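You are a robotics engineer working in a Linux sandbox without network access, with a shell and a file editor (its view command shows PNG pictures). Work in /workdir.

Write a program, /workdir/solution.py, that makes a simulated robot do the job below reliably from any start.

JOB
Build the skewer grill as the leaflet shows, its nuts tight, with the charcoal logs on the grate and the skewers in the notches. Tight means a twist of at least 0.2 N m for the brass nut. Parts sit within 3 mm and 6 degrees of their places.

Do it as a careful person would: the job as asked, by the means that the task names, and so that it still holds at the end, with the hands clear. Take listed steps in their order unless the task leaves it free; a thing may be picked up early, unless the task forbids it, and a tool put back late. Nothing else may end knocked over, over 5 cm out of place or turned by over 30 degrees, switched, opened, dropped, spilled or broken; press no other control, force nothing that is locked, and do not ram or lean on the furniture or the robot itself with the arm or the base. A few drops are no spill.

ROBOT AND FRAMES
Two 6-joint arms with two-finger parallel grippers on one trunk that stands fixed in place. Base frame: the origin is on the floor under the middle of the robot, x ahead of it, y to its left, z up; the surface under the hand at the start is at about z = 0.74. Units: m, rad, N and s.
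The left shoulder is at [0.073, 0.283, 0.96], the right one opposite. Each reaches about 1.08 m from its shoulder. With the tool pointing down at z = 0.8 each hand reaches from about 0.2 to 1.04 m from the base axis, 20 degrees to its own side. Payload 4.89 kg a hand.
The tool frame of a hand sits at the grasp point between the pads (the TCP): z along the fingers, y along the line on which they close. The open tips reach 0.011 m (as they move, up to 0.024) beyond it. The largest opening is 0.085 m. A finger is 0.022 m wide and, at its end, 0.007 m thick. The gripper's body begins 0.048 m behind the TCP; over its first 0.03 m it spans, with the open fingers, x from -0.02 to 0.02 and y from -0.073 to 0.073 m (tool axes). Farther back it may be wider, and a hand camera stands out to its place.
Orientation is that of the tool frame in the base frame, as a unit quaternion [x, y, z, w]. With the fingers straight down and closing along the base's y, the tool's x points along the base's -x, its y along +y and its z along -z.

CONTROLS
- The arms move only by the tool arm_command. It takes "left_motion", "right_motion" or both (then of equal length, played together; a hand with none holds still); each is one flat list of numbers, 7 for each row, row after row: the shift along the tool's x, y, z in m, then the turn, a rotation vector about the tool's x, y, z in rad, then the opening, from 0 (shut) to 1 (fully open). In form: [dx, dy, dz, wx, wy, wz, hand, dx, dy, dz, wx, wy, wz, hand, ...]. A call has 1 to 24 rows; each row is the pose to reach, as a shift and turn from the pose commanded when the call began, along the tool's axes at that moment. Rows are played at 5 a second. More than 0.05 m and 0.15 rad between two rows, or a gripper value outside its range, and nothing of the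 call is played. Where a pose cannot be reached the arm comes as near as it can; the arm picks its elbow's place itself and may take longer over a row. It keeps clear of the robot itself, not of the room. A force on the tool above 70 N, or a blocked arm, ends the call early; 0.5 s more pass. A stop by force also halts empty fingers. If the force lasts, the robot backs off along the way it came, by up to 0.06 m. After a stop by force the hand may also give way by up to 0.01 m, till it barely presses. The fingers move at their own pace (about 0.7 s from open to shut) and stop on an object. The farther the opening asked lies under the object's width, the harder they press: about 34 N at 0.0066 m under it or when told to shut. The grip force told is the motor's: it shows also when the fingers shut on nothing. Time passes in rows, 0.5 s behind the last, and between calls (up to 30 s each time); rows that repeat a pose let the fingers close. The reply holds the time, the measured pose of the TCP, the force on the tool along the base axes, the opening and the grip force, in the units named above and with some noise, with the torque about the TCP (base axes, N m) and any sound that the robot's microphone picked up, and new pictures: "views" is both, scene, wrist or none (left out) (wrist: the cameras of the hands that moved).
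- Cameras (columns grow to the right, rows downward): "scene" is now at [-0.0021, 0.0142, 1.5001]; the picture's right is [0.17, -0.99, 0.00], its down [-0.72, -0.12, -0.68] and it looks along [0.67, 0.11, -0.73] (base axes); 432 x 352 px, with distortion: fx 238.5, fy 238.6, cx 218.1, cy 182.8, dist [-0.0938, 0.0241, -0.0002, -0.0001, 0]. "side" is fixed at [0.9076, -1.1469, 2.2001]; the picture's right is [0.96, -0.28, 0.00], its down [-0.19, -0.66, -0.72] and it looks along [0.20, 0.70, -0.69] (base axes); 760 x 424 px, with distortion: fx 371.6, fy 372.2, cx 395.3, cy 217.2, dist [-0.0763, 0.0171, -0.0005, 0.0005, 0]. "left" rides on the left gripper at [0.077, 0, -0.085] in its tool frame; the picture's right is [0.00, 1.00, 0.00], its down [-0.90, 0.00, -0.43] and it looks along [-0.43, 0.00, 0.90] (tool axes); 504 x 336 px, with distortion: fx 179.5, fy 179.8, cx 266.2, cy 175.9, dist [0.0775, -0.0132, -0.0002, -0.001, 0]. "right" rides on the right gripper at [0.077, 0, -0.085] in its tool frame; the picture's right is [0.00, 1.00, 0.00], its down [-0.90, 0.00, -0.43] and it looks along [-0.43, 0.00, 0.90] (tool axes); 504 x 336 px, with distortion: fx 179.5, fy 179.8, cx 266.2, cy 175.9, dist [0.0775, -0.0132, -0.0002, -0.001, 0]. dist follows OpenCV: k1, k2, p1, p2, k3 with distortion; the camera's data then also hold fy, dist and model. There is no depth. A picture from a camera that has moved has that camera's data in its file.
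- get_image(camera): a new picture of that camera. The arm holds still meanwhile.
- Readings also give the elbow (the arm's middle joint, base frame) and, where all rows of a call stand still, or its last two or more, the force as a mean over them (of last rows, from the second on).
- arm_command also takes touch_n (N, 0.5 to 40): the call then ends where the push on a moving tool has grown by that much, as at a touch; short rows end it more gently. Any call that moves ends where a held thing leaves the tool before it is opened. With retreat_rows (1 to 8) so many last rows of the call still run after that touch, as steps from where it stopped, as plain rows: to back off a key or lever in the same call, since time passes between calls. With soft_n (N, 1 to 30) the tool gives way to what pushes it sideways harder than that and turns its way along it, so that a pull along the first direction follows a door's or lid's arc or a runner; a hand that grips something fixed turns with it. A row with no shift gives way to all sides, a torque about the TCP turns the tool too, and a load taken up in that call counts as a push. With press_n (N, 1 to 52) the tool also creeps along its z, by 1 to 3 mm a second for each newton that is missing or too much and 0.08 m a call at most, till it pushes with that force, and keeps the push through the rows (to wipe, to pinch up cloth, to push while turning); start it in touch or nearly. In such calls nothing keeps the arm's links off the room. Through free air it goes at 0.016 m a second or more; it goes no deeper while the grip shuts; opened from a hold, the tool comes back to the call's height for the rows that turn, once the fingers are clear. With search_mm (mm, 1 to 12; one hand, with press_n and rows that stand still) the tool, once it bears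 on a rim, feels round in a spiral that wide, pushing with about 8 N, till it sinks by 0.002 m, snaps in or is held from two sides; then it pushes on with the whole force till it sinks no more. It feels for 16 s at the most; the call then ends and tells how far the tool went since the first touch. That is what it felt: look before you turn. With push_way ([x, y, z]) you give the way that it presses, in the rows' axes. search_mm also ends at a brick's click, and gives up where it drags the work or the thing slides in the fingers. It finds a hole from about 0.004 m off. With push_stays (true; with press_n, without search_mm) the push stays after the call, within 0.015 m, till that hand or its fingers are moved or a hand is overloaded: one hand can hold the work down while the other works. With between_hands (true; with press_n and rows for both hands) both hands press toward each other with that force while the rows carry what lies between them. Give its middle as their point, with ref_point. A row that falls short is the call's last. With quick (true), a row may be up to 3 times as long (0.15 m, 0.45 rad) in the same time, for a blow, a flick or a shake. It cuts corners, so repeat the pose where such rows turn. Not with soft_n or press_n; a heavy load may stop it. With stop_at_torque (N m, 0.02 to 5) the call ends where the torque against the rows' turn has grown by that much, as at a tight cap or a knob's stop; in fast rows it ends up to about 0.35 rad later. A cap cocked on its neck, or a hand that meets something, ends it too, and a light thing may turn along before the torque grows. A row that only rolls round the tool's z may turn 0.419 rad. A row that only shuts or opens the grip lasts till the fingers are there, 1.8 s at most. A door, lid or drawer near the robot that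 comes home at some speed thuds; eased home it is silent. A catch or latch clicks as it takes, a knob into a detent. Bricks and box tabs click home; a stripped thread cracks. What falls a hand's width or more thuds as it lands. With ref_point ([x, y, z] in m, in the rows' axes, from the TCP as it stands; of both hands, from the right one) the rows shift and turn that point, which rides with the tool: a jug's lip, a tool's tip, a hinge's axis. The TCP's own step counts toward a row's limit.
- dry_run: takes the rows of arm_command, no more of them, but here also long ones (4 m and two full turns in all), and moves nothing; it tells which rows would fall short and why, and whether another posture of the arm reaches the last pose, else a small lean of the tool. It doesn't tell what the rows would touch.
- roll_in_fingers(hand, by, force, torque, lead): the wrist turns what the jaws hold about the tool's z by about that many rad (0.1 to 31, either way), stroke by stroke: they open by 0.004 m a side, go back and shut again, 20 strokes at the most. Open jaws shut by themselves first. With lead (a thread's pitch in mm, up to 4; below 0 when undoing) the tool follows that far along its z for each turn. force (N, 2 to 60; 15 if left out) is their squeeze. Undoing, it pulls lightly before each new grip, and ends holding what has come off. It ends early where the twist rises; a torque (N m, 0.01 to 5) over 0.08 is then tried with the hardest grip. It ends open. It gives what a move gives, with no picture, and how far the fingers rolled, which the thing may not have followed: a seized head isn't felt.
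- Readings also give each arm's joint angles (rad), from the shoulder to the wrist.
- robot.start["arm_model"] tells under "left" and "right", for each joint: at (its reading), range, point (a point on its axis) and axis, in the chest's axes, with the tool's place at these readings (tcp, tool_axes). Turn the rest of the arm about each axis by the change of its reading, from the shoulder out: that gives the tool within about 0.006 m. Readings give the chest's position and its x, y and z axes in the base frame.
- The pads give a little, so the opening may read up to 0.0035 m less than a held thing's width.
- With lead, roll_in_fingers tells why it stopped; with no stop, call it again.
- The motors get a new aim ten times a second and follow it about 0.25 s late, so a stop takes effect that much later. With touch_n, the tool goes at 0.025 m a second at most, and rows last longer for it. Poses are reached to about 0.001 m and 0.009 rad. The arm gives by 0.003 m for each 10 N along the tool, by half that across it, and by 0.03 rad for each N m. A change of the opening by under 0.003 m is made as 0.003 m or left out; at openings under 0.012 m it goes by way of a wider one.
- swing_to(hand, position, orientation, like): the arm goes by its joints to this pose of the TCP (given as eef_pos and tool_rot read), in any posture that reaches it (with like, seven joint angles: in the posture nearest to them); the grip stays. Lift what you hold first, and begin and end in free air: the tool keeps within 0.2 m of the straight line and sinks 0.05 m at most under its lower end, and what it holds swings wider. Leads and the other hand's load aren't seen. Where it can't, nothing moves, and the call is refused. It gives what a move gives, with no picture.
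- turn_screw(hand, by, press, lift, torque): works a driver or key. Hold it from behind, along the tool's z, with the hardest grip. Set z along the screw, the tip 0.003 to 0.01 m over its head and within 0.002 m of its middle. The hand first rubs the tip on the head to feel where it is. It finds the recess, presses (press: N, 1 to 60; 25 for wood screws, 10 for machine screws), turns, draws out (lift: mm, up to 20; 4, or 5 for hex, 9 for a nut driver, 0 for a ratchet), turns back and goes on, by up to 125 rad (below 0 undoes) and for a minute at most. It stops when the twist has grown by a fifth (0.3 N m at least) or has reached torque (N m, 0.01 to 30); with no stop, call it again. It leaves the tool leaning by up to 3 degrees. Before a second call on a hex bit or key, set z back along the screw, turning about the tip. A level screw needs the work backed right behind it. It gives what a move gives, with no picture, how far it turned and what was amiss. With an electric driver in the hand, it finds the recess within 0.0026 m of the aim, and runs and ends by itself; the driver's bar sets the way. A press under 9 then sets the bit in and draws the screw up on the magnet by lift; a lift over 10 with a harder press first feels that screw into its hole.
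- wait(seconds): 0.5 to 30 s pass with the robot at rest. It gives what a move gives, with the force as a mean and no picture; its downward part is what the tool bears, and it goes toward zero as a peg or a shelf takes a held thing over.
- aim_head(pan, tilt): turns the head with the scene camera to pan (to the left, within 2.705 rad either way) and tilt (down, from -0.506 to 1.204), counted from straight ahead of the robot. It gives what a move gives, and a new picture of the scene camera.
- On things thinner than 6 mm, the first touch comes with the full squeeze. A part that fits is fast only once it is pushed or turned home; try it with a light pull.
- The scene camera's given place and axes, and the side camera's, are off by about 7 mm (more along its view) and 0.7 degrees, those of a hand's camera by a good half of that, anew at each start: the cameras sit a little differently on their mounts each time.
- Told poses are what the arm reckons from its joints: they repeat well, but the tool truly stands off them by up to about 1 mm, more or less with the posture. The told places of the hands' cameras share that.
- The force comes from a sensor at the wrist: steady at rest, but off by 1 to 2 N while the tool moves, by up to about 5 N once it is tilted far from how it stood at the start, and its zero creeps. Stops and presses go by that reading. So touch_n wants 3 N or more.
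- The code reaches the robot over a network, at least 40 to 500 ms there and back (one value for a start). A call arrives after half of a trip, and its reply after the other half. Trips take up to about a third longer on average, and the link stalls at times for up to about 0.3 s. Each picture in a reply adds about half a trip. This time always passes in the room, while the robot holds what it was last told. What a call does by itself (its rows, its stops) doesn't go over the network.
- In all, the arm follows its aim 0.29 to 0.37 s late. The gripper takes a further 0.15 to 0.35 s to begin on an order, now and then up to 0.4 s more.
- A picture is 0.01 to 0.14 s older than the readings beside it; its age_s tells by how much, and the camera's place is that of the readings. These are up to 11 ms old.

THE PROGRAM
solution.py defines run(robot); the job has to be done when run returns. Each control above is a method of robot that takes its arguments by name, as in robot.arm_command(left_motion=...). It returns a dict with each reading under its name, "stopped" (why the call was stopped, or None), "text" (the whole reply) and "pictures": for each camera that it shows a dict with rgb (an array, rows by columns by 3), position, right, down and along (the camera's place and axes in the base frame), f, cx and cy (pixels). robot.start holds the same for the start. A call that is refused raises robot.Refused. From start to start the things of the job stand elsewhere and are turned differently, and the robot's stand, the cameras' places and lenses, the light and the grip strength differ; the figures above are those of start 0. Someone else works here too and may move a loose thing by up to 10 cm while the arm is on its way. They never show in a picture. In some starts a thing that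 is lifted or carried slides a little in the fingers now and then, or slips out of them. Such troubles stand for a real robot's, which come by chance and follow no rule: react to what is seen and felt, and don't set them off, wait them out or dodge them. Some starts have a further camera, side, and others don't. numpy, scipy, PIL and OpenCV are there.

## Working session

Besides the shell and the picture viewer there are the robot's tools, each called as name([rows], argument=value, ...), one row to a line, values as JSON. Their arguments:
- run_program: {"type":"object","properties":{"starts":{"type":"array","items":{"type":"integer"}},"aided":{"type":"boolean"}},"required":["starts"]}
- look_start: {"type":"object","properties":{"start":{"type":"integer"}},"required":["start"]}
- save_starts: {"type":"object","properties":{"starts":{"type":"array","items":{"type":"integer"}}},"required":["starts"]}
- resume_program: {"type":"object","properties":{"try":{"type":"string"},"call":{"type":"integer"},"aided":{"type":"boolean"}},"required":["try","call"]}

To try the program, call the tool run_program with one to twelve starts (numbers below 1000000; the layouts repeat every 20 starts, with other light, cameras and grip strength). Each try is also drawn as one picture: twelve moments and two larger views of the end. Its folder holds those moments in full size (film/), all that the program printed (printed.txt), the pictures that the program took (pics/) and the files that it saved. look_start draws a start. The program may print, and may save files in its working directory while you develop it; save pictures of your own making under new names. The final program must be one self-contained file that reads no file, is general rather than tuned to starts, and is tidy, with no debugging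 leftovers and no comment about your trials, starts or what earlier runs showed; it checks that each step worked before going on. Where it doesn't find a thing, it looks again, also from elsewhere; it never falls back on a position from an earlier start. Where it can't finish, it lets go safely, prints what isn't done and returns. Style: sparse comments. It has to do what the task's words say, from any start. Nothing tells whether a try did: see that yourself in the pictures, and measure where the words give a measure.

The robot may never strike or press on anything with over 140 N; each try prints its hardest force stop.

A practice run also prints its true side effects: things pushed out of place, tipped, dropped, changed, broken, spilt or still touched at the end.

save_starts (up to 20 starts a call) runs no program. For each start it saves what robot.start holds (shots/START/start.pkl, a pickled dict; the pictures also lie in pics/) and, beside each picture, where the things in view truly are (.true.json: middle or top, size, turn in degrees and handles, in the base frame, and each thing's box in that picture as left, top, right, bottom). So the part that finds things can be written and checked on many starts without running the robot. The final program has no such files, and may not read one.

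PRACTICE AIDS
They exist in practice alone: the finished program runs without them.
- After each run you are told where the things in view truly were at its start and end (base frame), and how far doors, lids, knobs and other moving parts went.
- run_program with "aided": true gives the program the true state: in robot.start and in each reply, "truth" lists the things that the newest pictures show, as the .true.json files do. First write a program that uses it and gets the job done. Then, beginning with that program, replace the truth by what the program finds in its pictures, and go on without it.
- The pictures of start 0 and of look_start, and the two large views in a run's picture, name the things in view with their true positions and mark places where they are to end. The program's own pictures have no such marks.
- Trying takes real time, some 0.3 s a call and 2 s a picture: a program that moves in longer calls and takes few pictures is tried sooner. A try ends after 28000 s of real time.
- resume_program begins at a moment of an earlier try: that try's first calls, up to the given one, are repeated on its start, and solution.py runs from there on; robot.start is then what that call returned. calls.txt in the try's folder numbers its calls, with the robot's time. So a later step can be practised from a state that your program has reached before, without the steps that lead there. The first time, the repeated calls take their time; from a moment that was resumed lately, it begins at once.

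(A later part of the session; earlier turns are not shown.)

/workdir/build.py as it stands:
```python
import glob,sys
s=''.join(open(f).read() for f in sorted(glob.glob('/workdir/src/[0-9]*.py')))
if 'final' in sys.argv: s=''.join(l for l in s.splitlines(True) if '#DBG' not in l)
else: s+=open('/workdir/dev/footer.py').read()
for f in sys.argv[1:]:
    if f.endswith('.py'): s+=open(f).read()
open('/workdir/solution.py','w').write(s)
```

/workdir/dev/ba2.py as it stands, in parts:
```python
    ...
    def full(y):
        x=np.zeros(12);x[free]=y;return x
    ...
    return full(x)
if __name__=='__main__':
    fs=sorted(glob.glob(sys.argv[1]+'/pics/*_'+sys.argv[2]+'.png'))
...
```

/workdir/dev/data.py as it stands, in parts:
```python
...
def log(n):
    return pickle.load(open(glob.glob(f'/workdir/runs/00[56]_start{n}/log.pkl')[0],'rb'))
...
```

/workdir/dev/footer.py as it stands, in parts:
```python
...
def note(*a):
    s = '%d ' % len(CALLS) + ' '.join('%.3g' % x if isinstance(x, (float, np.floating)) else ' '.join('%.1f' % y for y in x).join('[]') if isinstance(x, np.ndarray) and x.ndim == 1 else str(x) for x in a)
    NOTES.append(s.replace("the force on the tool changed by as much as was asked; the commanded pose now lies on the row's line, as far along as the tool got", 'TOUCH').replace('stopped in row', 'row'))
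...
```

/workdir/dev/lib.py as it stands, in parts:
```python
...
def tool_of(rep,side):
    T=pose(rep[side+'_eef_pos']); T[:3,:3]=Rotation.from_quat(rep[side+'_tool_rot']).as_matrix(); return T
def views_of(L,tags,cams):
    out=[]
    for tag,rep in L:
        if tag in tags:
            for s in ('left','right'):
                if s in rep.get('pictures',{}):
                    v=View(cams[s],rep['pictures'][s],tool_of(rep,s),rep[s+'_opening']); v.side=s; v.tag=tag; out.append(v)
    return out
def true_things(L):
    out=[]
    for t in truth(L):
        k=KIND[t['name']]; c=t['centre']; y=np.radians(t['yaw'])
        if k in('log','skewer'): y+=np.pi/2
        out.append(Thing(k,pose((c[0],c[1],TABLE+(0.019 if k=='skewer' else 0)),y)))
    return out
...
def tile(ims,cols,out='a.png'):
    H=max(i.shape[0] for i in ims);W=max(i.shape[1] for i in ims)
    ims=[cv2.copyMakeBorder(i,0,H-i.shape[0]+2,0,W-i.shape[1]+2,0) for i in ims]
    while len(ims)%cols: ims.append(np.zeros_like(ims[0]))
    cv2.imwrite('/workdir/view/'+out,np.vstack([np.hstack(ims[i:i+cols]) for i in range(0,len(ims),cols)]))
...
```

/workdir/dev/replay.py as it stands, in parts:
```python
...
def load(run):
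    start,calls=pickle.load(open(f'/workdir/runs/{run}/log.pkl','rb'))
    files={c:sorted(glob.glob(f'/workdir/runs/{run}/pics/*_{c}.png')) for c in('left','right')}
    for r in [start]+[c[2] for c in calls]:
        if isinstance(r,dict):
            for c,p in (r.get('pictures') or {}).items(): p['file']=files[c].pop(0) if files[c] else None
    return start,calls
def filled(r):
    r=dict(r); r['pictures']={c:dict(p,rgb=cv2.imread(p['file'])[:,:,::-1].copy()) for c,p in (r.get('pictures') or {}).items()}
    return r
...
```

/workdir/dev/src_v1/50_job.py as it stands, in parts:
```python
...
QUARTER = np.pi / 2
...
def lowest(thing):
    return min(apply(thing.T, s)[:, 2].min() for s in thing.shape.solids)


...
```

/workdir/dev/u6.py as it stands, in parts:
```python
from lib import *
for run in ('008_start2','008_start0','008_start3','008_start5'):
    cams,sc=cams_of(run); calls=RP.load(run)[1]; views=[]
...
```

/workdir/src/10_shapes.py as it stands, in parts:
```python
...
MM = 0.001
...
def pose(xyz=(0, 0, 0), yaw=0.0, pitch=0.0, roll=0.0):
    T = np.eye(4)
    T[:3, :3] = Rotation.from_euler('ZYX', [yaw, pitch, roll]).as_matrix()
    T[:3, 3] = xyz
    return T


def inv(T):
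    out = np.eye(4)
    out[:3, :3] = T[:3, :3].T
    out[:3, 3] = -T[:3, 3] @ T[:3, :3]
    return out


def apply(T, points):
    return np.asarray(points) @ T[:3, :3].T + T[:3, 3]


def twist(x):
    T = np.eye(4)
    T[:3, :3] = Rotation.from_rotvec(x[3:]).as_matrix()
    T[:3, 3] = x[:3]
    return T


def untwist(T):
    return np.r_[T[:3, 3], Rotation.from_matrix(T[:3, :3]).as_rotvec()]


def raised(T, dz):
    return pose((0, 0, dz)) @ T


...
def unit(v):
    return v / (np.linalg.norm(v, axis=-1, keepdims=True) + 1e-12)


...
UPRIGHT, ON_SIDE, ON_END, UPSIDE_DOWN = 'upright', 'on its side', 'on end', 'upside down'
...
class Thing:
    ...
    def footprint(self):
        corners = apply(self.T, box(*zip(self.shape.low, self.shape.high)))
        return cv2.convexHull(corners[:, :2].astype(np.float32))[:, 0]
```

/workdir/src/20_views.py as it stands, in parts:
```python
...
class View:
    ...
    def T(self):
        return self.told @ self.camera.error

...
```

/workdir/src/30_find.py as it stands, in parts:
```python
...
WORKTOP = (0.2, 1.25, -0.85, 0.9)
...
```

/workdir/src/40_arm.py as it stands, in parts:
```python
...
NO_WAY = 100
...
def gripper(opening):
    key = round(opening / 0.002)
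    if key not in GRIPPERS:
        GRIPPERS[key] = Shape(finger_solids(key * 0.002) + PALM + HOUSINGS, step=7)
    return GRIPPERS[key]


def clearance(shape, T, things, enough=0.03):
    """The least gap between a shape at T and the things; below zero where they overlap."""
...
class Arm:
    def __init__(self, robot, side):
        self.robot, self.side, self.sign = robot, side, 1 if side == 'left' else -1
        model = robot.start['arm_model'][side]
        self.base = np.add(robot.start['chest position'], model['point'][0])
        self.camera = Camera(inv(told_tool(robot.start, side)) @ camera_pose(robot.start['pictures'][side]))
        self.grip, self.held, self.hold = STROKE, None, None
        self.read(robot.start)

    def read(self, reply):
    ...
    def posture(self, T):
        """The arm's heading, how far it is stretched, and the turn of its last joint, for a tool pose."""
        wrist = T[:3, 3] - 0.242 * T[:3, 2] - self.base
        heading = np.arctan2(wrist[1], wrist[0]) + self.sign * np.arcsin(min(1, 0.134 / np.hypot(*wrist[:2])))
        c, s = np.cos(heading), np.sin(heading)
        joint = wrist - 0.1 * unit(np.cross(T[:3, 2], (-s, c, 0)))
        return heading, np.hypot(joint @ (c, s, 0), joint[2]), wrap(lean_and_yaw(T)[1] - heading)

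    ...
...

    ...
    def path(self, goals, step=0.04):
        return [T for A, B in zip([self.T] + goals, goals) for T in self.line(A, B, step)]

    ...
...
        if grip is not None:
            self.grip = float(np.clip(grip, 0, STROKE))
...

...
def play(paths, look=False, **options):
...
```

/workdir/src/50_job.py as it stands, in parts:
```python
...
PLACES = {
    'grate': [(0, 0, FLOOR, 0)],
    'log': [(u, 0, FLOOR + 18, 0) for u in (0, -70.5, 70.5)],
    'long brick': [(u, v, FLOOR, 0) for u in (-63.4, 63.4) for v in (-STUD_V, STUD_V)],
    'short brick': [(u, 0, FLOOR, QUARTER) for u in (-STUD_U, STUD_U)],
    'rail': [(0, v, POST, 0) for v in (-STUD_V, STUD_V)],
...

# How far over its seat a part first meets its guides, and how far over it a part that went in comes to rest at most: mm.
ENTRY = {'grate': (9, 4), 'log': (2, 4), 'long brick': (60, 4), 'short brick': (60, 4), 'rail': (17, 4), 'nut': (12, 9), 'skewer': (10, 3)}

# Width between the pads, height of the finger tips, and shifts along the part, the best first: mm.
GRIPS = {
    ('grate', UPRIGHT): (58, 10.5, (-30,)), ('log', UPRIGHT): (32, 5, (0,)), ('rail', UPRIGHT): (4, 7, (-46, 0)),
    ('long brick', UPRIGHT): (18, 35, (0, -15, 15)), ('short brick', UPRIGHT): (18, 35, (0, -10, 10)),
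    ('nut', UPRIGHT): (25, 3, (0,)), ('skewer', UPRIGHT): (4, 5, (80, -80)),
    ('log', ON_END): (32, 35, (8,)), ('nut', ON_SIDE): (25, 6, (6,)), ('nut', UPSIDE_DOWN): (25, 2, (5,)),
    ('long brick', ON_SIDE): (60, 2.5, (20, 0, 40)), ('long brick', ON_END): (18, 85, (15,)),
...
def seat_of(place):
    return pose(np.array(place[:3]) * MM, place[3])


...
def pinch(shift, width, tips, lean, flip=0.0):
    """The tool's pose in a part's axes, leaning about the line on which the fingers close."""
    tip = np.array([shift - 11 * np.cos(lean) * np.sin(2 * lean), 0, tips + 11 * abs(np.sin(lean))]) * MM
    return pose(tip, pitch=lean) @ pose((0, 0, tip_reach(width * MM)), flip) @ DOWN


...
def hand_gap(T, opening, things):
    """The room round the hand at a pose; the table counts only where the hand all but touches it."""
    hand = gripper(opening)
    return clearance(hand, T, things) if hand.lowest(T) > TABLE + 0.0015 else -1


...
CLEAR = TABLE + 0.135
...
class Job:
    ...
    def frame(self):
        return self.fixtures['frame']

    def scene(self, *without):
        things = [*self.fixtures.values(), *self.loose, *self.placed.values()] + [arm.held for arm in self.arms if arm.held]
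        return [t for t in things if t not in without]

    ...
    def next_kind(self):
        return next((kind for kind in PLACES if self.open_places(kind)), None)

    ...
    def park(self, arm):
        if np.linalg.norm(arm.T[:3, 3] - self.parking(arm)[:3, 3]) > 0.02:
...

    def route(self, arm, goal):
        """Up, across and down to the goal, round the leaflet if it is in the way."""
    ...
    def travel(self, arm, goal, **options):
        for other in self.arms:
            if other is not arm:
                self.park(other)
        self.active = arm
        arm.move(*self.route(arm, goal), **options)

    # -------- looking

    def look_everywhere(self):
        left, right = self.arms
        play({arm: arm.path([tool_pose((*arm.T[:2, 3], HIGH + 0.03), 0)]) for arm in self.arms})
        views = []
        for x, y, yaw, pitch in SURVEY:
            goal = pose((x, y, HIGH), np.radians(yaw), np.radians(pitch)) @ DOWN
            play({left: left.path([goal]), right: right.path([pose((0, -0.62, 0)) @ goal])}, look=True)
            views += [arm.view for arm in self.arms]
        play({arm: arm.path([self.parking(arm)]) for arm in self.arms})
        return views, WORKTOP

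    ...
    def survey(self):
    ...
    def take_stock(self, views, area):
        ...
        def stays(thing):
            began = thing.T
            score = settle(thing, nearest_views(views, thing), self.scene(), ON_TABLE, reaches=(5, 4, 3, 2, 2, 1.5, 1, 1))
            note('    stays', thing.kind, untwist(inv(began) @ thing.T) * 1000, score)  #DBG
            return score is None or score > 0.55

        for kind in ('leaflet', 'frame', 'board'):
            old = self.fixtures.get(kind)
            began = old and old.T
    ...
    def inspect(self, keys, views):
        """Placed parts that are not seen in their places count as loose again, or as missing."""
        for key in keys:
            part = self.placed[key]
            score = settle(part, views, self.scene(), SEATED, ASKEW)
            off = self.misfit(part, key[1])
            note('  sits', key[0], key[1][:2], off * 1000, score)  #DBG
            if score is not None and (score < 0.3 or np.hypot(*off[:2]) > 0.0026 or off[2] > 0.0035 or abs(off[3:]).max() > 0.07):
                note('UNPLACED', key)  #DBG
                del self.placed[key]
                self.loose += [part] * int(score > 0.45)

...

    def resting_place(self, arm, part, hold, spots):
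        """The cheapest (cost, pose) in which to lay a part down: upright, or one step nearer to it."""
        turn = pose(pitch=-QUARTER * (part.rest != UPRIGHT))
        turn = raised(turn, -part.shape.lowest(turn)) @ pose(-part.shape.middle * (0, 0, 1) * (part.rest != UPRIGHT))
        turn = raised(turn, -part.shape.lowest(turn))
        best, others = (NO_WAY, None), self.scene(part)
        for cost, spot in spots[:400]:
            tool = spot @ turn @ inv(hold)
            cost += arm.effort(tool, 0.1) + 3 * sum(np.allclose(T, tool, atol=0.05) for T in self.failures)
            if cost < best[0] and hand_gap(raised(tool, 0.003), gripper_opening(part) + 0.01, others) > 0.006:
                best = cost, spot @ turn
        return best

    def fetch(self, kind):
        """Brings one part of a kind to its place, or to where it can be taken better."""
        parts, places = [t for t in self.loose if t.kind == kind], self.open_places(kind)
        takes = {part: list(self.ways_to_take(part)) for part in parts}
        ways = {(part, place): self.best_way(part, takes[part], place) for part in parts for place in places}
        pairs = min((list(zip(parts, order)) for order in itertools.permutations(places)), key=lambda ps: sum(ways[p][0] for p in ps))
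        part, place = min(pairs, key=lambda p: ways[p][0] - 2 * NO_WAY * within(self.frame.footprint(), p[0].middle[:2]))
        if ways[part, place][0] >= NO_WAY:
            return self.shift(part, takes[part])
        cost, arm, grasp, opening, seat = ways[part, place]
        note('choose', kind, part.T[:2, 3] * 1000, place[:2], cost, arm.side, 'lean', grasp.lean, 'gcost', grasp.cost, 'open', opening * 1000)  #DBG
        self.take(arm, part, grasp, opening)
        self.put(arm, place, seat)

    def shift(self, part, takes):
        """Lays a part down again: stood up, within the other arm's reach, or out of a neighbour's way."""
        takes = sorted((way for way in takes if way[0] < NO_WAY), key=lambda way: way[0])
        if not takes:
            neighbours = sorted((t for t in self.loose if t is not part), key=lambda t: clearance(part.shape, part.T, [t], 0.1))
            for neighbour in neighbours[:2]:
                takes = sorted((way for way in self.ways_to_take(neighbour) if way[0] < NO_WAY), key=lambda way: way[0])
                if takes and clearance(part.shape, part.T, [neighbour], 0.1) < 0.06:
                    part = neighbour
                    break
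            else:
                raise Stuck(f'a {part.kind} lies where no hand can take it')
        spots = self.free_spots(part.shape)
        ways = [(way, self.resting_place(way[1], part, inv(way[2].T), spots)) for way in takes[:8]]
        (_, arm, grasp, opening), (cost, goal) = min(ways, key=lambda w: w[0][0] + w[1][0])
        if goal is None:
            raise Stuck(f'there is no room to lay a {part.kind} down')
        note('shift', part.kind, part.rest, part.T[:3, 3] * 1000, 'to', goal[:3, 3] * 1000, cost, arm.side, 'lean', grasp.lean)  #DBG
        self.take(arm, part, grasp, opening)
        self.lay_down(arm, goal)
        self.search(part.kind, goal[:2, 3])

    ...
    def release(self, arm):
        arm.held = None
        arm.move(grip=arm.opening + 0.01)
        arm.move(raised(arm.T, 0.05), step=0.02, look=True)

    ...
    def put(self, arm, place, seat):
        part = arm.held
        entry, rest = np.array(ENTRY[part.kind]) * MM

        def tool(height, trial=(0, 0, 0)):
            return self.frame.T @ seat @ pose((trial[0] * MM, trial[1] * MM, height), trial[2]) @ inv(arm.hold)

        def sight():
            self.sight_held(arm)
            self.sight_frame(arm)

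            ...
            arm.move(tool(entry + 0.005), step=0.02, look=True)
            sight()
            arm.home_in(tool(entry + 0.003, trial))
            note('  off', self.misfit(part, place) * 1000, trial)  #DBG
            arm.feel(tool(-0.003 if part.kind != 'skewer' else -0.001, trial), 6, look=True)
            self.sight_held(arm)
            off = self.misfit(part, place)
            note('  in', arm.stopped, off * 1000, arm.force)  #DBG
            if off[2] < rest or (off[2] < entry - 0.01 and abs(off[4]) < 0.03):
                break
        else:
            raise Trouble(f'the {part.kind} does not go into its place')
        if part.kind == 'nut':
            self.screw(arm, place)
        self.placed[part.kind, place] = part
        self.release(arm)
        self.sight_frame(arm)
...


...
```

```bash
        if 'twist' not in (stopped or '') or self.misfit(nut, place)[2] > 0.004:
            note('NUT NOT TIGHT')  #DBG
        nut.T = self.frame.T @ seat_of(place)

    # -------- the whole job

    def recover(self, kind):
        """Frees the hand and looks at what has happened."""
        arm = self.active
        spot = arm.T[:2, 3]
        if arm.held:
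            goal = self.resting_place(arm, arm.held, arm.hold, self.free_spots(arm.held.shape))[1]
            if goal is None:
                raise Stuck(f'there is no room to lay the {arm.held.kind} down')
            self.lay_down(arm, goal)
            self.take_stock(*self.look_round(goal[:2, 3]))
        self.search(kind, spot)

    def build(self):
        self.survey()
        troubled = False
        for _ in range(70):
            kind = self.next_kind()
            try:
                if troubled:
                    self.recover(kind)
                    troubled = False
                elif kind is None:
                    return
                elif self.missing(kind) == len(self.open_places(kind)):
                    self.search(kind, self.frame.T[:2, 3])
                    if self.missing(kind) == len(self.open_places(kind)):
                        raise Stuck(f'a {kind} cannot be found')
                else:
                    self.fetch(kind)
                    if not self.open_places(kind):
                        self.take_stock(*self.look_round(self.frame.T[:2, 3]))
            except (Trouble, self.robot.Refused) as trouble:
                note('TROUBLE', trouble, self.active.T[:3, 3] * 1000)  #DBG
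                troubled = True

    def finish(self):
        for arm in sorted(self.arms, key=lambda a: a is not self.active):
            if arm.held:
                arm.feel(raised(arm.T, TABLE - 0.01 - arm.held.shape.lowest(arm.held.T)), 5)
                self.release(arm)
            self.park(arm)


def gripper_opening(part):
    return GRIPS[part.kind, part.rest][0] * MM


def run(robot):
    job = Job(robot)
    try:
        job.build()
    except (Stuck, Trouble, robot.Refused) as reason:
        print(f'Stopped: {reason}.')
    try:
        job.finish()
    except (Trouble, robot.Refused) as reason:
        print(f'The arms are not parked: {reason}.')
    left = [f'{len(job.open_places(kind))} x {kind}' for kind in PLACES if job.open_places(kind)]
    print('Not in place: ' + ', '.join(left) + '.' if left else 'The grill is built.')
E
python3 - <<'E'
p='/workdir/src/10_shapes.py'; s=open(p).read()
s=s.replace("import itertools\n","import collections\nimport itertools\n")
open(p,'w').write(s)
p='/workdir/src/20_views.py'; s=open(p).read()
a=s.index("def unhidden("); b=s.index("# ---------------------------------------------------------------- fitting")
s=s[:a]+'''def hidden_from(eye, points, things, own=None):
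    hidden, rays = np.zeros(len(points), bool), points - eye
    for thing in things:
        to = thing.middle - eye
        along = np.clip(rays @ to / (rays ** 2).sum(1), 0, 1)
        close = ~hidden & (np.linalg.norm(rays * along[:, None] - to, axis=1) < thing.shape.radius + 0.004)
        if close.any():
            back = inv(thing.T)
            hidden[close] = thing.shape.hides(apply(back, eye), apply(back, points[close]), -0.1 * MM if thing is own else 0.3 * MM)
    return hidden


def unhidden(view, points, things, own=None):
    seen = view.shows(view.project(points))
    seen[seen] = ~hidden_from(view.T[:3, 3], points[seen], things, own)
    return seen


'''+s[b:]
open(p,'w').write(s)
p='/workdir/src/40_arm.py'; s=open(p).read()
s=s.replace('''class Trouble(Exception):
    pass
''','''class Trouble(Exception):
    """Something went otherwise than planned; a new look may mend it."""


class Stuck(Exception):
    """The job cannot go on."""
''')
s=s.replace('''        if self.held:
            self.held.T = self.T @ self.hold
        return reply
''','''        if self.held:
            self.held.T = self.T @ self.hold
            if 'left the tool' in (self.stopped or '') or self.opening < 0.0015:
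                kind, self.held = self.held.kind, None
                raise Trouble(f'the {kind} has slipped out of the fingers')
''')
s=s.replace('''    def line(self, A, B, step=0.04):''','''    def effort(self, T, lift):
        strain = self.strain(T, raised(T, lift))
        return strain ** 2 + NO_WAY * (strain > 1)

    def line(self, A, B, step=0.04):''')
a=s.index("    def move(self")
s=s[:a]+'''    def move(self, *goals, step=0.04, look=False, grip=None):
        if grip is not None:
            self.grip = float(np.clip(grip, 0, STROKE))
        play({self: self.path(list(goals), step) if goals else [self.T]}, look)

    def feel(self, goal, force, look=False):
        """Moves slowly to the goal. Tells whether a touch ended the move."""
        play({self: self.path([goal], 0.005)}, look, touch_n=force)
        return self.stopped is not None

    def home_in(self, goal):
        """Moves till the ends of the held part lie as the goal has them."""
        ends = apply(self.hold, box(*zip(self.held.shape.low, self.held.shape.high)))
        for _ in range(4):
            self.move(goal)
            if abs(apply(self.T, ends) - apply(goal, ends))[:, :2].max() < 0.5 * MM:
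                break

    def roll(self, **options):
        self.read(self.robot.roll_in_fingers(hand=self.side, **options))
        self.grip = self.opening
        return self.stopped


def play(paths, look=False, **options):
    """Plays the arms' paths together. A touch that was asked for ends them early; any other stop is a trouble."""
    count = max(map(len, paths.values())) + look
    for first in range(0, count, 24):
        rows = range(first, min(first + 24, count))
        motions = {arm.side + '_motion': arm.rows([poses[min(i, len(poses) - 1)] for i in rows]) for arm, poses in paths.items()}
        if look and (options or rows[-1] == count - 1):
            options['views'] = 'wrist'
        reply = next(iter(paths)).robot.arm_command(**motions, **options)
        for arm in paths:
            arm.read(reply)
        if reply['stopped'] and 'touch_n' not in options:
            raise Trouble(f'an arm was stopped: {reply["stopped"]}')
        if reply['stopped']:
            break
'''
s=s.replace("GRIPPERS = {}\n","GRIPPERS = {}\nNO_WAY = 100\n")
open(p,'w').write(s)
p='/workdir/src/50_job.py'; s=open(p).read()
s=s.replace("NO_WAY = 100\n","")
open(p,'w').write(s)
E
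python3 build.py && time python3 -c "
exec(open('/workdir/solution.py').read())"
```

```text
real	0m0.495s
user	0m0.559s
sys	0m0.079s
```

```bash
cd /workdir && export OMP_NUM_THREADS=1 OPENBLAS_NUM_THREADS=1 && python3 - <<'E'
p='/workdir/src/50_job.py'; s=open(p).read()
def rep(a,b):
    global s
    assert s.count(a)==1,(s.count(a),a)
    s=s.replace(a,b)
rep('''# How far over its seat a part first meets its guides, and how far over it a part that went in comes to rest at most: mm.
ENTRY = {'grate': (9, 4), 'log': (2, 4), 'long brick': (60, 4), 'short brick': (60, 4), 'rail': (17, 4), 'nut': (12, 9), 'skewer': (10, 3)}
''','''# Height over its seat at which a part meets its guides, height under which it has gone in, and the shift allowed: mm.
FITS = {'grate': (9, 4, 4), 'log': (2, 4, 2.3), 'long brick': (60, 8, 4), 'short brick': (60, 8, 4), 'rail': (17, 6, 4),
        'nut': (12, 9, 4), 'skewer': (10, 3, 2.3)}
''')
rep("entry, rest = np.array(ENTRY[part.kind]) * MM","entry, inside, _ = np.array(FITS[part.kind]) * MM")
rep("if off[2] < rest or (off[2] < entry - 0.01 and abs(off[4]) < 0.03):","if off[2] < inside:")
rep("np.hypot(*off[:2]) > 0.0026 or","np.hypot(*off[:2]) > FITS[part.kind][2] * MM or")
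a=s.index("    def resting_place("); b=s.index("    def fetch(")
s=s[:a]+'''    def resting_place(self, arm, part, grasp, spots):
        """The cheapest (cost, pose) in which to lay a part down: upright, or one step nearer to it."""
        tumble = np.cross(unit(-grasp[:3, 2] * (1, 1, 0)), (0, 0, QUARTER)) * (part.rest != UPRIGHT)
        turn = twist(np.r_[0, 0, 0, tumble]) @ pose(-part.shape.middle)
        turn = raised(turn, -part.shape.lowest(turn))
        best, others = (NO_WAY, None), self.scene(part)
        for cost, spot in spots[:400]:
            tool = spot @ turn @ grasp
            cost += arm.effort(tool, 0.1) + 3 * sum(np.allclose(T, tool, atol=0.05) for T in self.failures)
            if (cost < best[0] and clearance(part.shape, spot @ turn, others) > 0.012
                    and hand_gap(raised(tool, 0.003), GRIPS[part.kind, part.rest][0] * MM + 0.01, others) > 0.006):
                best = cost, spot @ turn
        return best

'''+s[b:]
rep("self.resting_place(way[1], part, inv(way[2].T), spots)","self.resting_place(way[1], part, way[2].T, spots)")
rep("self.resting_place(arm, arm.held, arm.hold, ","self.resting_place(arm, arm.held, inv(arm.hold), ")
rep('''def gripper_opening(part):
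    return GRIPS[part.kind, part.rest][0] * MM


''','')
rep('''        self.active = arm
        arm.move(*self.route(arm, goal), **options)
''','''        self.active = arm
        if 'grip' in options and arm.T[2, 3] < CLEAR - 0.005:
            arm.move(raised(arm.T, CLEAR - arm.T[2, 3]))
        arm.move(*self.route(arm, goal), **options)
''')
rep("arm.move(raised(arm.T, 0.05), step=0.02, look=True)","arm.move(raised(arm.T, max(0.05, CLEAR - arm.T[2, 3])), step=0.02, look=True)")
rep('''        left, right = self.arms
        play({arm: arm.path([tool_pose''','''        left, right = self.arms
        if self.fixtures:
            self.park(self.active)
        play({arm: arm.path([tool_pose''')
rep('''            note('    stays', thing.kind, untwist(inv(began) @ thing.T) * 1000, score)  #DBG
            return score is None or score > 0.55
''','''            note('    stays', thing.kind, untwist(inv(began) @ thing.T) * 1000, score)  #DBG
            if score is None or score < 0.55:
                thing.T = began
            return score is None or score >= 0.55
''')
open(p,'w').write(s)
E
python3 build.py; cat dev/data.py; sed -n 1,40p dev/t7.py
```

```text
import pickle,glob,numpy as np
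def log(n):
    return pickle.load(open(glob.glob(f'/workdir/runs/00[56]_start{n}/log.pkl')[0],'rb'))
KIND={'skewer grill frame':'frame','long firebrick':'long brick','short firebrick':'short brick','fire grate':'grate','charcoal log':'log','notched rail':'rail','chicken skewer':'skewer'}
def truth(L):
    out=[]
    for _,r in L:
        for t in r.get('truth',[]):
            if not any(t['name']==o['name'] and np.linalg.norm(np.subtract(t['centre'],o['centre']))<0.004 for o in out): out.append(t)
    return out
from lib import *
import pickle
N={'leaflet':1,'frame':1,'grate':1,'rail':2,'short brick':2,'long brick':4,'log':3,'skewer':4,'nut':4}
for n in map(int,sys.argv[1:]):
    L=log(n); cams={'left':Camera(),'right':Camera()}
    V=views_of(L,['survey'],cams); T=true_things(L); t0=time.time(); s=''
    o=table_outline(V); W=[]
    for k in list(N)[:7]: W+=find(k,N[k],V,W,o,sure=0)
    fit([w for w in W if w.kind!='grate'],V,W,cameras=list(cams.values()),reaches=(6,6,5,5,4,4,3,3,2,2,1.5,1))
    W=[]
    for k in N:
        P=find(k,N[k]+2,V,W,o,sure=0.01); W+=P[:N[k]]
        s+=k[:3]+':'+'%d'%(P[N[k]-1].score*100)+('>%d'%(P[N[k]].score*100) if len(P)>N[k] else '')+' '
    err=[]
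    for t in T:
        w=min([w for w in W if w.kind==t.kind],key=lambda w:np.linalg.norm(w.T[:2,3]-t.T[:2,3]))
        err.append((np.linalg.norm(w.T[:2,3]-t.T[:2,3])*1000,0 if t.kind in('log','skewer') else abs(np.degrees(wrap(yaw_of(w.T)-yaw_of(t.T),np.pi))),t.kind))
    print(n,s,'max %.1f %s'%(max(err)[0],max(err)[2]),'%.1f'%max(e[1] for e in err),round(time.time()-t0,1),flush=True)
    V=views_of(L,['survey','frame','part'],cams)
    fit([w for w in W if w.kind not in('leaflet','skewer')],V,W,cameras=list(cams.values()),reaches=(2,2,1.5,1,1,1))
    pickle.dump(([c.error for c in cams.values()],[(t.kind,t.T) for t in W],o),open(f'fit{n}.pkl','wb'))
```

```bash
cd /workdir && export OMP_NUM_THREADS=1 OPENBLAS_NUM_THREADS=1 && cat > dev/u8.py <<'E'
from lib import *
import types
LOG=[]
def note(*a): LOG.append(a)
def make(n,fresh=False):
    L=log(n); st=L[0][1]
    if 'arm_model' not in st: st=dict(RP.filled(RP.load('008_start0')[0]),**{k:v for k,v in st.items() if k!='pictures'}); st['pictures']=L[0][1]['pictures']
    job=Job(types.SimpleNamespace(start=st,Refused=KeyError))
    f=f'/workdir/dev/state{n}.pkl'
    if fresh or not os.path.exists(f):
        cams={a.side:a.camera for a in job.arms}
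        V=views_of(L,['survey'],cams)
        job.look_everywhere=lambda:(V,WORKTOP); job.calibrate=lambda *a:None
        job.survey()
        pickle.dump(([(t.kind,t.T) for t in job.fixtures.values()],[(t.kind,t.T) for t in job.loose],job.table,job.points_to),open(f,'wb'))
    fx,lo,job.table,job.points_to=pickle.load(open(f,'rb'))
    job.fixtures={k:Thing(k,T) for k,T in fx}; job.loose=[Thing(*t) for t in lo]
    return job,L
if __name__=='__main__':
  for n in map(int,sys.argv[2:]):
    t0=time.time(); job,L=make(n,sys.argv[1]=='fresh'); out=[]
    T=true_things(L)
    err=max((min(np.linalg.norm(w.T[:2,3]-t.T[:2,3])*1000 for w in job.scene() if w.kind==t.kind),t.kind) for t in T)
    out.append(f'{list(job.fixtures)[-1]} n={len(job.loose)} err {err[0]:.1f} {err[1]} t={time.time()-t0:.0f}'); t0=time.time(); LOG.clear()
    def take(arm,part,grasp,opening):
        job.loose.remove(part); arm.held=part; job.active=arm; job.last=grasp
    def put(arm,place,seat):
        p=arm.held; p.T=job.frame.T@seat; job.placed[p.kind,place]=p; arm.held=None
    def lay(arm,goal):
        p=arm.held; p.T=goal; job.loose.append(p); arm.held=None
    job.take,job.put,job.lay_down,job.search=take,put,lay,lambda *a:None
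    for _ in range(30):
        k=job.next_kind()
        if not k: break
        try: job.fetch(k)
        except Stuck as e: out.append('STUCK '+str(e)); break
    for a in LOG:
        if a[0]=='shift': out.append(f'SHIFT {a[1]} {a[3][:2].round()}->{a[5][:2].round()} {a[7]}')
        elif a[0]=='choose' and (a[4]>3 or a[7] or a[9]): out.append(f'{a[1][:4]}:{a[4]:.1f}{a[5][0]}/{a[7]}/{a[9]:.1f}/{a[11]:.0f}')
    print(n,' '.join(out),f'plan {time.time()-t0:.0f}s',flush=True)
E
cd dev; python3 u8.py fresh 0 1 2 3 4 5 6 7 8 9 > a.txt 2>&1 & python3 u8.py fresh 10 11 12 13 14 15 16 17 18 19 > b.txt 2>&1; wait; cat a.txt b.txt
```

```text
Traceback (most recent call last):
  File "/workdir/dev/u8.py", line 21, in <module>
    t0=time.time(); job,L=make(n,sys.argv[1]=='fresh'); out=[]
                          ~~~~^^^^^^^^^^^^^^^^^^^^^^^^
  File "/workdir/dev/u8.py", line 14, in make
    job.survey()
    ~~~~~~~~~~^^
  File "<string>", line 915, in survey
  File "<string>", line 948, in take_stock
  File "<string>", line 560, in confirmed
NameError: name 'note' is not defined. Did you mean: 'None'?
Traceback (most recent call last):
  File "/workdir/dev/u8.py", line 21, in <module>
    t0=time.time(); job,L=make(n,sys.argv[1]=='fresh'); out=[]
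                          ~~~~^^^^^^^^^^^^^^^^^^^^^^^^
  File "/workdir/dev/u8.py", line 14, in make
    job.survey()
    ~~~~~~~~~~^^
  File "<string>", line 915, in survey
  File "<string>", line 948, in take_stock
  File "<string>", line 560, in confirmed
NameError: name 'note' is not defined. Did you mean: 'None'?
```

```bash
cd /workdir/dev && export OMP_NUM_THREADS=1 OPENBLAS_NUM_THREADS=1 && cat >> lib.py <<'E'
LOG=[]
def note(*a): LOG.append(a)
E
sed -i '/^LOG=\[\]$/d;/^def note/d' u8.py
python3 u8.py fresh 0 1 2 3 4 5 6 7 8 9 > a.txt 2>&1 & python3 u8.py fresh 10 11 12 13 14 15 16 17 18 19 > b.txt 2>&1; wait; cat a.txt b.txt
```

```text
0 board n=20 err 2.2 skewer t=19 grat:1.3l/-15/1.0/85 long:2.0l/-15/1.0/48 SHIFT nut [674. 237.]->[570. -10.] left SHIFT nut [570. -10.]->[570.  80.] left SHIFT nut [570.  80.]->[570. -10.] left SHIFT nut [570. -10.]->[570.  80.] left SHIFT nut [570.  80.]->[570. -10.] left SHIFT nut [570. -10.]->[570.  80.] left SHIFT nut [570.  80.]->[570. -10.] left SHIFT nut [570. -10.]->[570.  80.] left SHIFT nut [570.  80.]->[570. -10.] left SHIFT nut [570. -10.]->[570.  80.] left SHIFT nut [570.  80.]->[570. -10.] left SHIFT nut [570. -10.]->[570.  80.] left SHIFT nut [570.  80.]->[570. -10.] left SHIFT nut [570. -10.]->[570.  80.] left SHIFT nut [570.  80.]->[570. -10.] left plan 16s
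1 board n=20 err 2.2 skewer t=18 STUCK a log lies where no hand can take it grat:1.4l/-15/1.0/78 SHIFT long brick [960. 372.]->[ 630. -130.] left plan 1s
2 board n=20 err 2.4 skewer t=19 grat:1.6l/-15/1.0/85 log:2.7l/-15/1.0/44 nut:5.2l/0/0.0/55 nut:5.6r/0/0.0/55 plan 5s
3 board n=20 err 1.1 skewer t=20 grat:1.3l/-15/1.0/85 log:2.2l/15/1.0/44 long:0.9l/0/0.5/38 plan 6s
4 board n=20 err 0.9 log t=20 grat:1.4l/-15/1.0/85 nut:4.2l/0/0.0/55 plan 7s
5 board n=20 err 2.7 log t=24 grat:1.3l/-15/1.0/78 long:4.3l/-15/1.5/25 SHIFT nut [608. -53.]->[540. -10.] left plan 9s
6 board n=20 err 2.1 skewer t=26 grat:1.3l/-15/1.0/85 log:6.9l/30/4.0/39 SHIFT nut [633.  66.]->[540. -10.] left SHIFT nut [643. -15.]->[540. -10.] left skew:2.2r/-15/1.0/34 plan 9s
7 board n=20 err 1.0 log t=21 grat:4.4l/-15/1.0/85 log:6.2l/-30/4.0/44 nut:3.1l/0/0.0/55 nut:3.1l/0/0.0/55 plan 6s
8 board n=20 err 1.2 long brick t=22 grat:1.1l/-15/1.0/85 SHIFT short brick [512. 484.]->[ 600. -100.] left plan 8s
9 board n=20 err 1.3 skewer t=23 grat:1.3l/-15/1.0/85 log:3.9l/-15/1.0/39 SHIFT long brick [623. 485.]->[ 630. -130.] left long:0.7l/0/0.5/38 long:2.0l/-15/1.0/48 shor:1.5l/-15/1.0/48 SHIFT nut [ 556. -212.]->[570. -10.] right SHIFT nut [570. -10.]->[570.  80.] right SHIFT nut [570.  80.]->[570. -10.] right SHIFT nut [570. -10.]->[570.  80.] right SHIFT nut [570.  80.]->[570. -10.] right SHIFT nut [570. -10.]->[570.  80.] right SHIFT nut [570.  80.]->[570. -10.] right SHIFT nut [570. -10.]->[570.  80.] right SHIFT nut [570.  80.]->[570. -10.] right SHIFT nut [570. -10.]->[570.  80.] right SHIFT nut [570.  80.]->[570. -10.] right SHIFT nut [570. -10.]->[570.  80.] right SHIFT nut [570.  80.]->[570. -10.] right SHIFT nut [570. -10.]->[570.  80.] right plan 19s
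10 board n=20 err 1.4 skewer t=20 grat:1.3l/-15/1.0/85 shor:1.5l/0/0.3/48 SHIFT nut [604. -67.]->[540. -10.] left SHIFT nut [ 815. -114.]->[540. -10.] right plan 7s
11 board n=20 err 1.2 skewer t=19 STUCK a grate lies where no hand can take it SHIFT nut [ 631. -209.]->[ 570. -340.] right SHIFT rail [609. -11.]->[720. 530.] left plan 1s
12 board n=20 err 1.2 skewer t=18 grat:3.0l/-15/1.0/65 SHIFT short brick [506. 465.]->[750. -10.] left plan 5s
13 board n=20 err 2.4 skewer t=19 grat:1.4l/-15/1.0/85 log:2.0l/-15/1.0/44 long:5.1l/-30/4.0/48 shor:1.8l/-15/1.0/48 rail:1.8l/-15/1.0/34 nut:5.0l/0/0.0/55 SHIFT nut [729.  76.]->[630. -10.] left SHIFT nut [630. -10.]->[630.  80.] left SHIFT nut [630.  80.]->[630. -10.] left SHIFT nut [630. -10.]->[630.  80.] left SHIFT nut [630.  80.]->[630. -10.] left SHIFT nut [630. -10.]->[630.  80.] left SHIFT nut [630.  80.]->[630. -10.] left SHIFT nut [630. -10.]->[630.  80.] left SHIFT nut [630.  80.]->[630. -10.] left SHIFT nut [630. -10.]->[630.  80.] left SHIFT nut [630.  80.]->[630. -10.] left SHIFT nut [630. -10.]->[630.  80.] left SHIFT nut [630.  80.]->[630. -10.] left SHIFT nut [630. -10.]->[630.  80.] left SHIFT nut [630.  80.]->[630. -10.] left plan 17s
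14 board n=20 err 2.0 skewer t=21 SHIFT grate [ 803. -123.]->[ 600. -340.] left grat:1.6l/-15/1.0/85 long:2.7l/-15/1.0/48 nut:5.1l/0/0.0/55 SHIFT nut [696.  70.]->[630. -10.] left SHIFT nut [630. -10.]->[630.  80.] left SHIFT nut [630.  80.]->[630. -10.] left SHIFT nut [630. -10.]->[630.  80.] left SHIFT nut [630.  80.]->[630. -10.] left SHIFT nut [630. -10.]->[630.  80.] left SHIFT nut [630.  80.]->[630. -10.] left SHIFT nut [630. -10.]->[630.  80.] left SHIFT nut [630.  80.]->[630. -10.] left SHIFT nut [630. -10.]->[630.  80.] left SHIFT nut [630.  80.]->[630. -10.] left SHIFT nut [630. -10.]->[630.  80.] left SHIFT nut [630.  80.]->[630. -10.] left SHIFT nut [630. -10.]->[630.  80.] left plan 20s
15 board n=20 err 1.7 rail t=26 grat:3.0l/-15/1.0/65 SHIFT short brick [459. 545.]->[660. -70.] left nut:5.2r/0/0.0/55 plan 8s
16 board n=20 err 1.5 skewer t=23 STUCK a long brick lies where no hand can take it grat:1.4l/-15/1.0/78 plan 1s
17 board n=20 err 1.7 skewer t=22 grat:1.5l/-15/1.0/85 log:2.9l/-15/1.0/39 SHIFT long brick [523. 167.]->[750. 230.] left SHIFT long brick [637. 192.]->[690. 350.] left nut:5.5l/0/0.0/55 plan 8s
18 board n=20 err 2.4 skewer t=25 grat:2.9r/-15/1.0/85 SHIFT nut [818. 115.]->[540. -10.] left plan 7s
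19 board n=20 err 1.4 short brick t=25 grat:1.3l/-15/1.0/85 log:1.5l/15/1.0/52 nut:3.2l/0/0.0/55 nut:3.7l/0/0.0/55 plan 6s
```

```bash
cd /workdir/dev && export OMP_NUM_THREADS=1 OPENBLAS_NUM_THREADS=1 && cat >> lib.py <<'E'
COL={'frame':(60,60,60),'leaflet':(200,200,200),'board':(230,230,230),'grate':(120,120,120),'log':(0,0,0),'long brick':(120,180,210),'short brick':(60,60,200),'rail':(160,160,160),'nut':(0,200,255),'skewer':(50,120,220)}
def plan(job,k=600,label=''):
    im=np.full((int(0.95*k),int(1.5*k),3),255,np.uint8); px=lambda p:np.stack([(0.8-p[...,1])*k,(1.25-p[...,0])*k],-1).astype(np.int32)
    cv2.fillPoly(im,[px(job.table)],(240,210,180))
    for t in job.scene():
        if t.kind=='skewer':
            for s in t.shape.solids: cv2.fillConvexPoly(im,cv2.convexHull(px(apply(t.T,s))),COL[t.kind])
        else: cv2.fillPoly(im,[px(t.footprint())],COL[t.kind])
    for a in job.arms: cv2.circle(im,tuple(px(a.base[:2]).tolist()),int(0.945*k),(0,150,0))
    cv2.putText(im,label,(5,20),0,0.7,(0,0,0),2)
    return im
E
cat > u9.py <<'E'
from u8 import *
tile([plan(make(n)[0],500,str(n)) for n in(0,1,11,16,13,14)],2)
E
python3 u9.py
```

```text
(no output)
```

View /workdir/view/a.png

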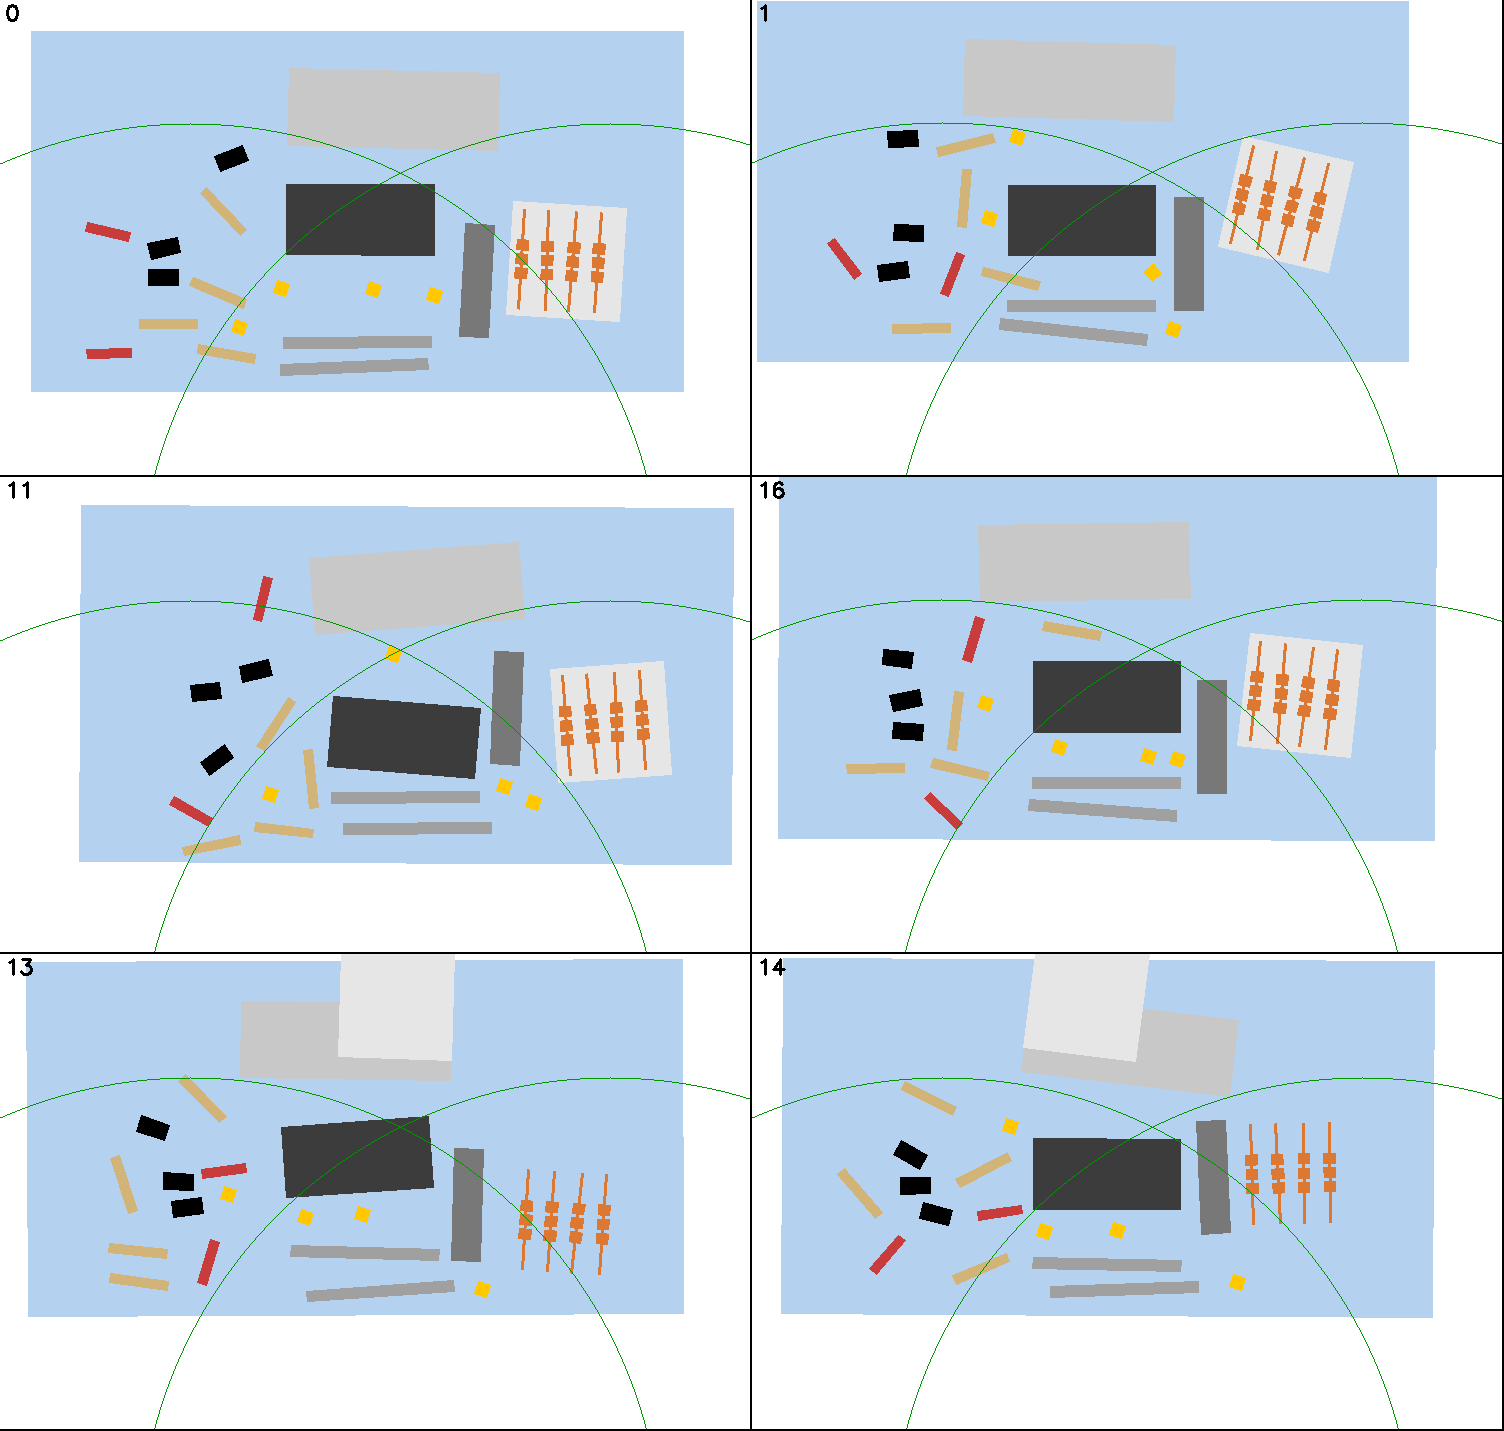

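```bash
cd /workdir/dev && export OMP_NUM_THREADS=1 OPENBLAS_NUM_THREADS=1 && cat > u9.py <<'E'
from u8 import *
job,L=make(0)
st=job.robot.start; m=st['arm_model']['right']
for k in m: print(k,np.array(m[k]).round(3).tolist())
print([a.base for a in job.arms])
calls=RP.load('008_start0')[1]
a=job.arms[1]
for n in(168,174,181,182,183,184,187):
    r=calls[n-1][2]; T=tool_of(r,'right'); print(n,T[:3,3],np.round(a.posture(T),4),r['right_joint angles'])
for n in (0,9,13,14):
    job,L=make(n)
    for p in PLACES['nut']:
        T=job.frame.T@seat_of(p)@pinch(0,25,3,0)
        print(n,(T[:2,3]*1000).round(),[[round(a.posture(raised(T,h))[1],3) for h in(0,0.03,0.1)] for a in job.arms],round(min(clearance(gripper(0.037),T@pose(yaw=y),[job.fixtures['leaflet']],0.1) for y in np.arange(12)*0.52),3))
E
python3 u9.py; python3 - <<'E'
import pickle
s,c=pickle.load(open('/workdir/runs/008_start2/log.pkl','rb'))
for n in (67,68,69,70,71,73,87,89,91,93):
    r=c[n-1][2]; side='right' if n<80 else 'left'; print(n,r['t'],r[side+'_joint angles'][-1],r[side+'_eef_pos'])
E
```

```text
at [0.408, 0.258, 0.0, 1.384, 1.643, 1.57, 0.408]
range [[-2.967, 2.967], [-1.658, 1.955], [0.0, 0.0], [0.035, 2.862], [-1.152, 4.765], [-2.967, 2.967], [-3.054, 3.054]]
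point [[0.06, -0.42, 0.0], [0.005, -0.293, 0.0], [0.005, -0.293, 0.0], [0.157, -0.37, 0.411], [0.516, -0.215, 0.383], [0.465, -0.099, 0.383], [0.557, -0.059, 0.283]]
axis [[0.0, 0.0, 1.0], [-0.397, 0.918, 0.0], [0.0, 0.0, 0.0], [-0.397, 0.918, 0.0], [0.397, -0.918, 0.0], [-0.918, -0.397, -0.001], [0.0, 0.001, -1.0]]
67 199.5 -0.403 [0.7684, -0.1947, 0.8676]
68 200.8 -0.403 [0.7684, -0.1947, 0.8676]
69 268.2 2.56 [0.7675, -0.1946, 0.8643]
70 269.4 2.56 [0.7675, -0.1946, 0.8643]
71 334.7 2.55 [0.7671, -0.1954, 0.8628]
73 372.2 0.211 [0.7673, -0.1951, 0.8628]
87 402.2 -0.225 [0.7686, 0.0745, 0.8678]
89 470.9 -2.674 [0.7675, 0.0753, 0.8659]
91 536.4 -2.656 [0.7674, 0.075, 0.8637]
93 575.4 0.108 [0.7675, 0.0752, 0.8629]Traceback (most recent call last):
  File "/workdir/dev/u9.py", line 4, in <module>
    for k in m: print(k,np.array(m[k]).round(3).tolist())
                        ~~~~~~~~~~~~~~~~~~~~^^^
numpy._core._exceptions._UFuncOutputCastingError: Cannot cast ufunc 'multiply' output from dtype('float64') to dtype('bool') with casting rule 'same_kind'
```

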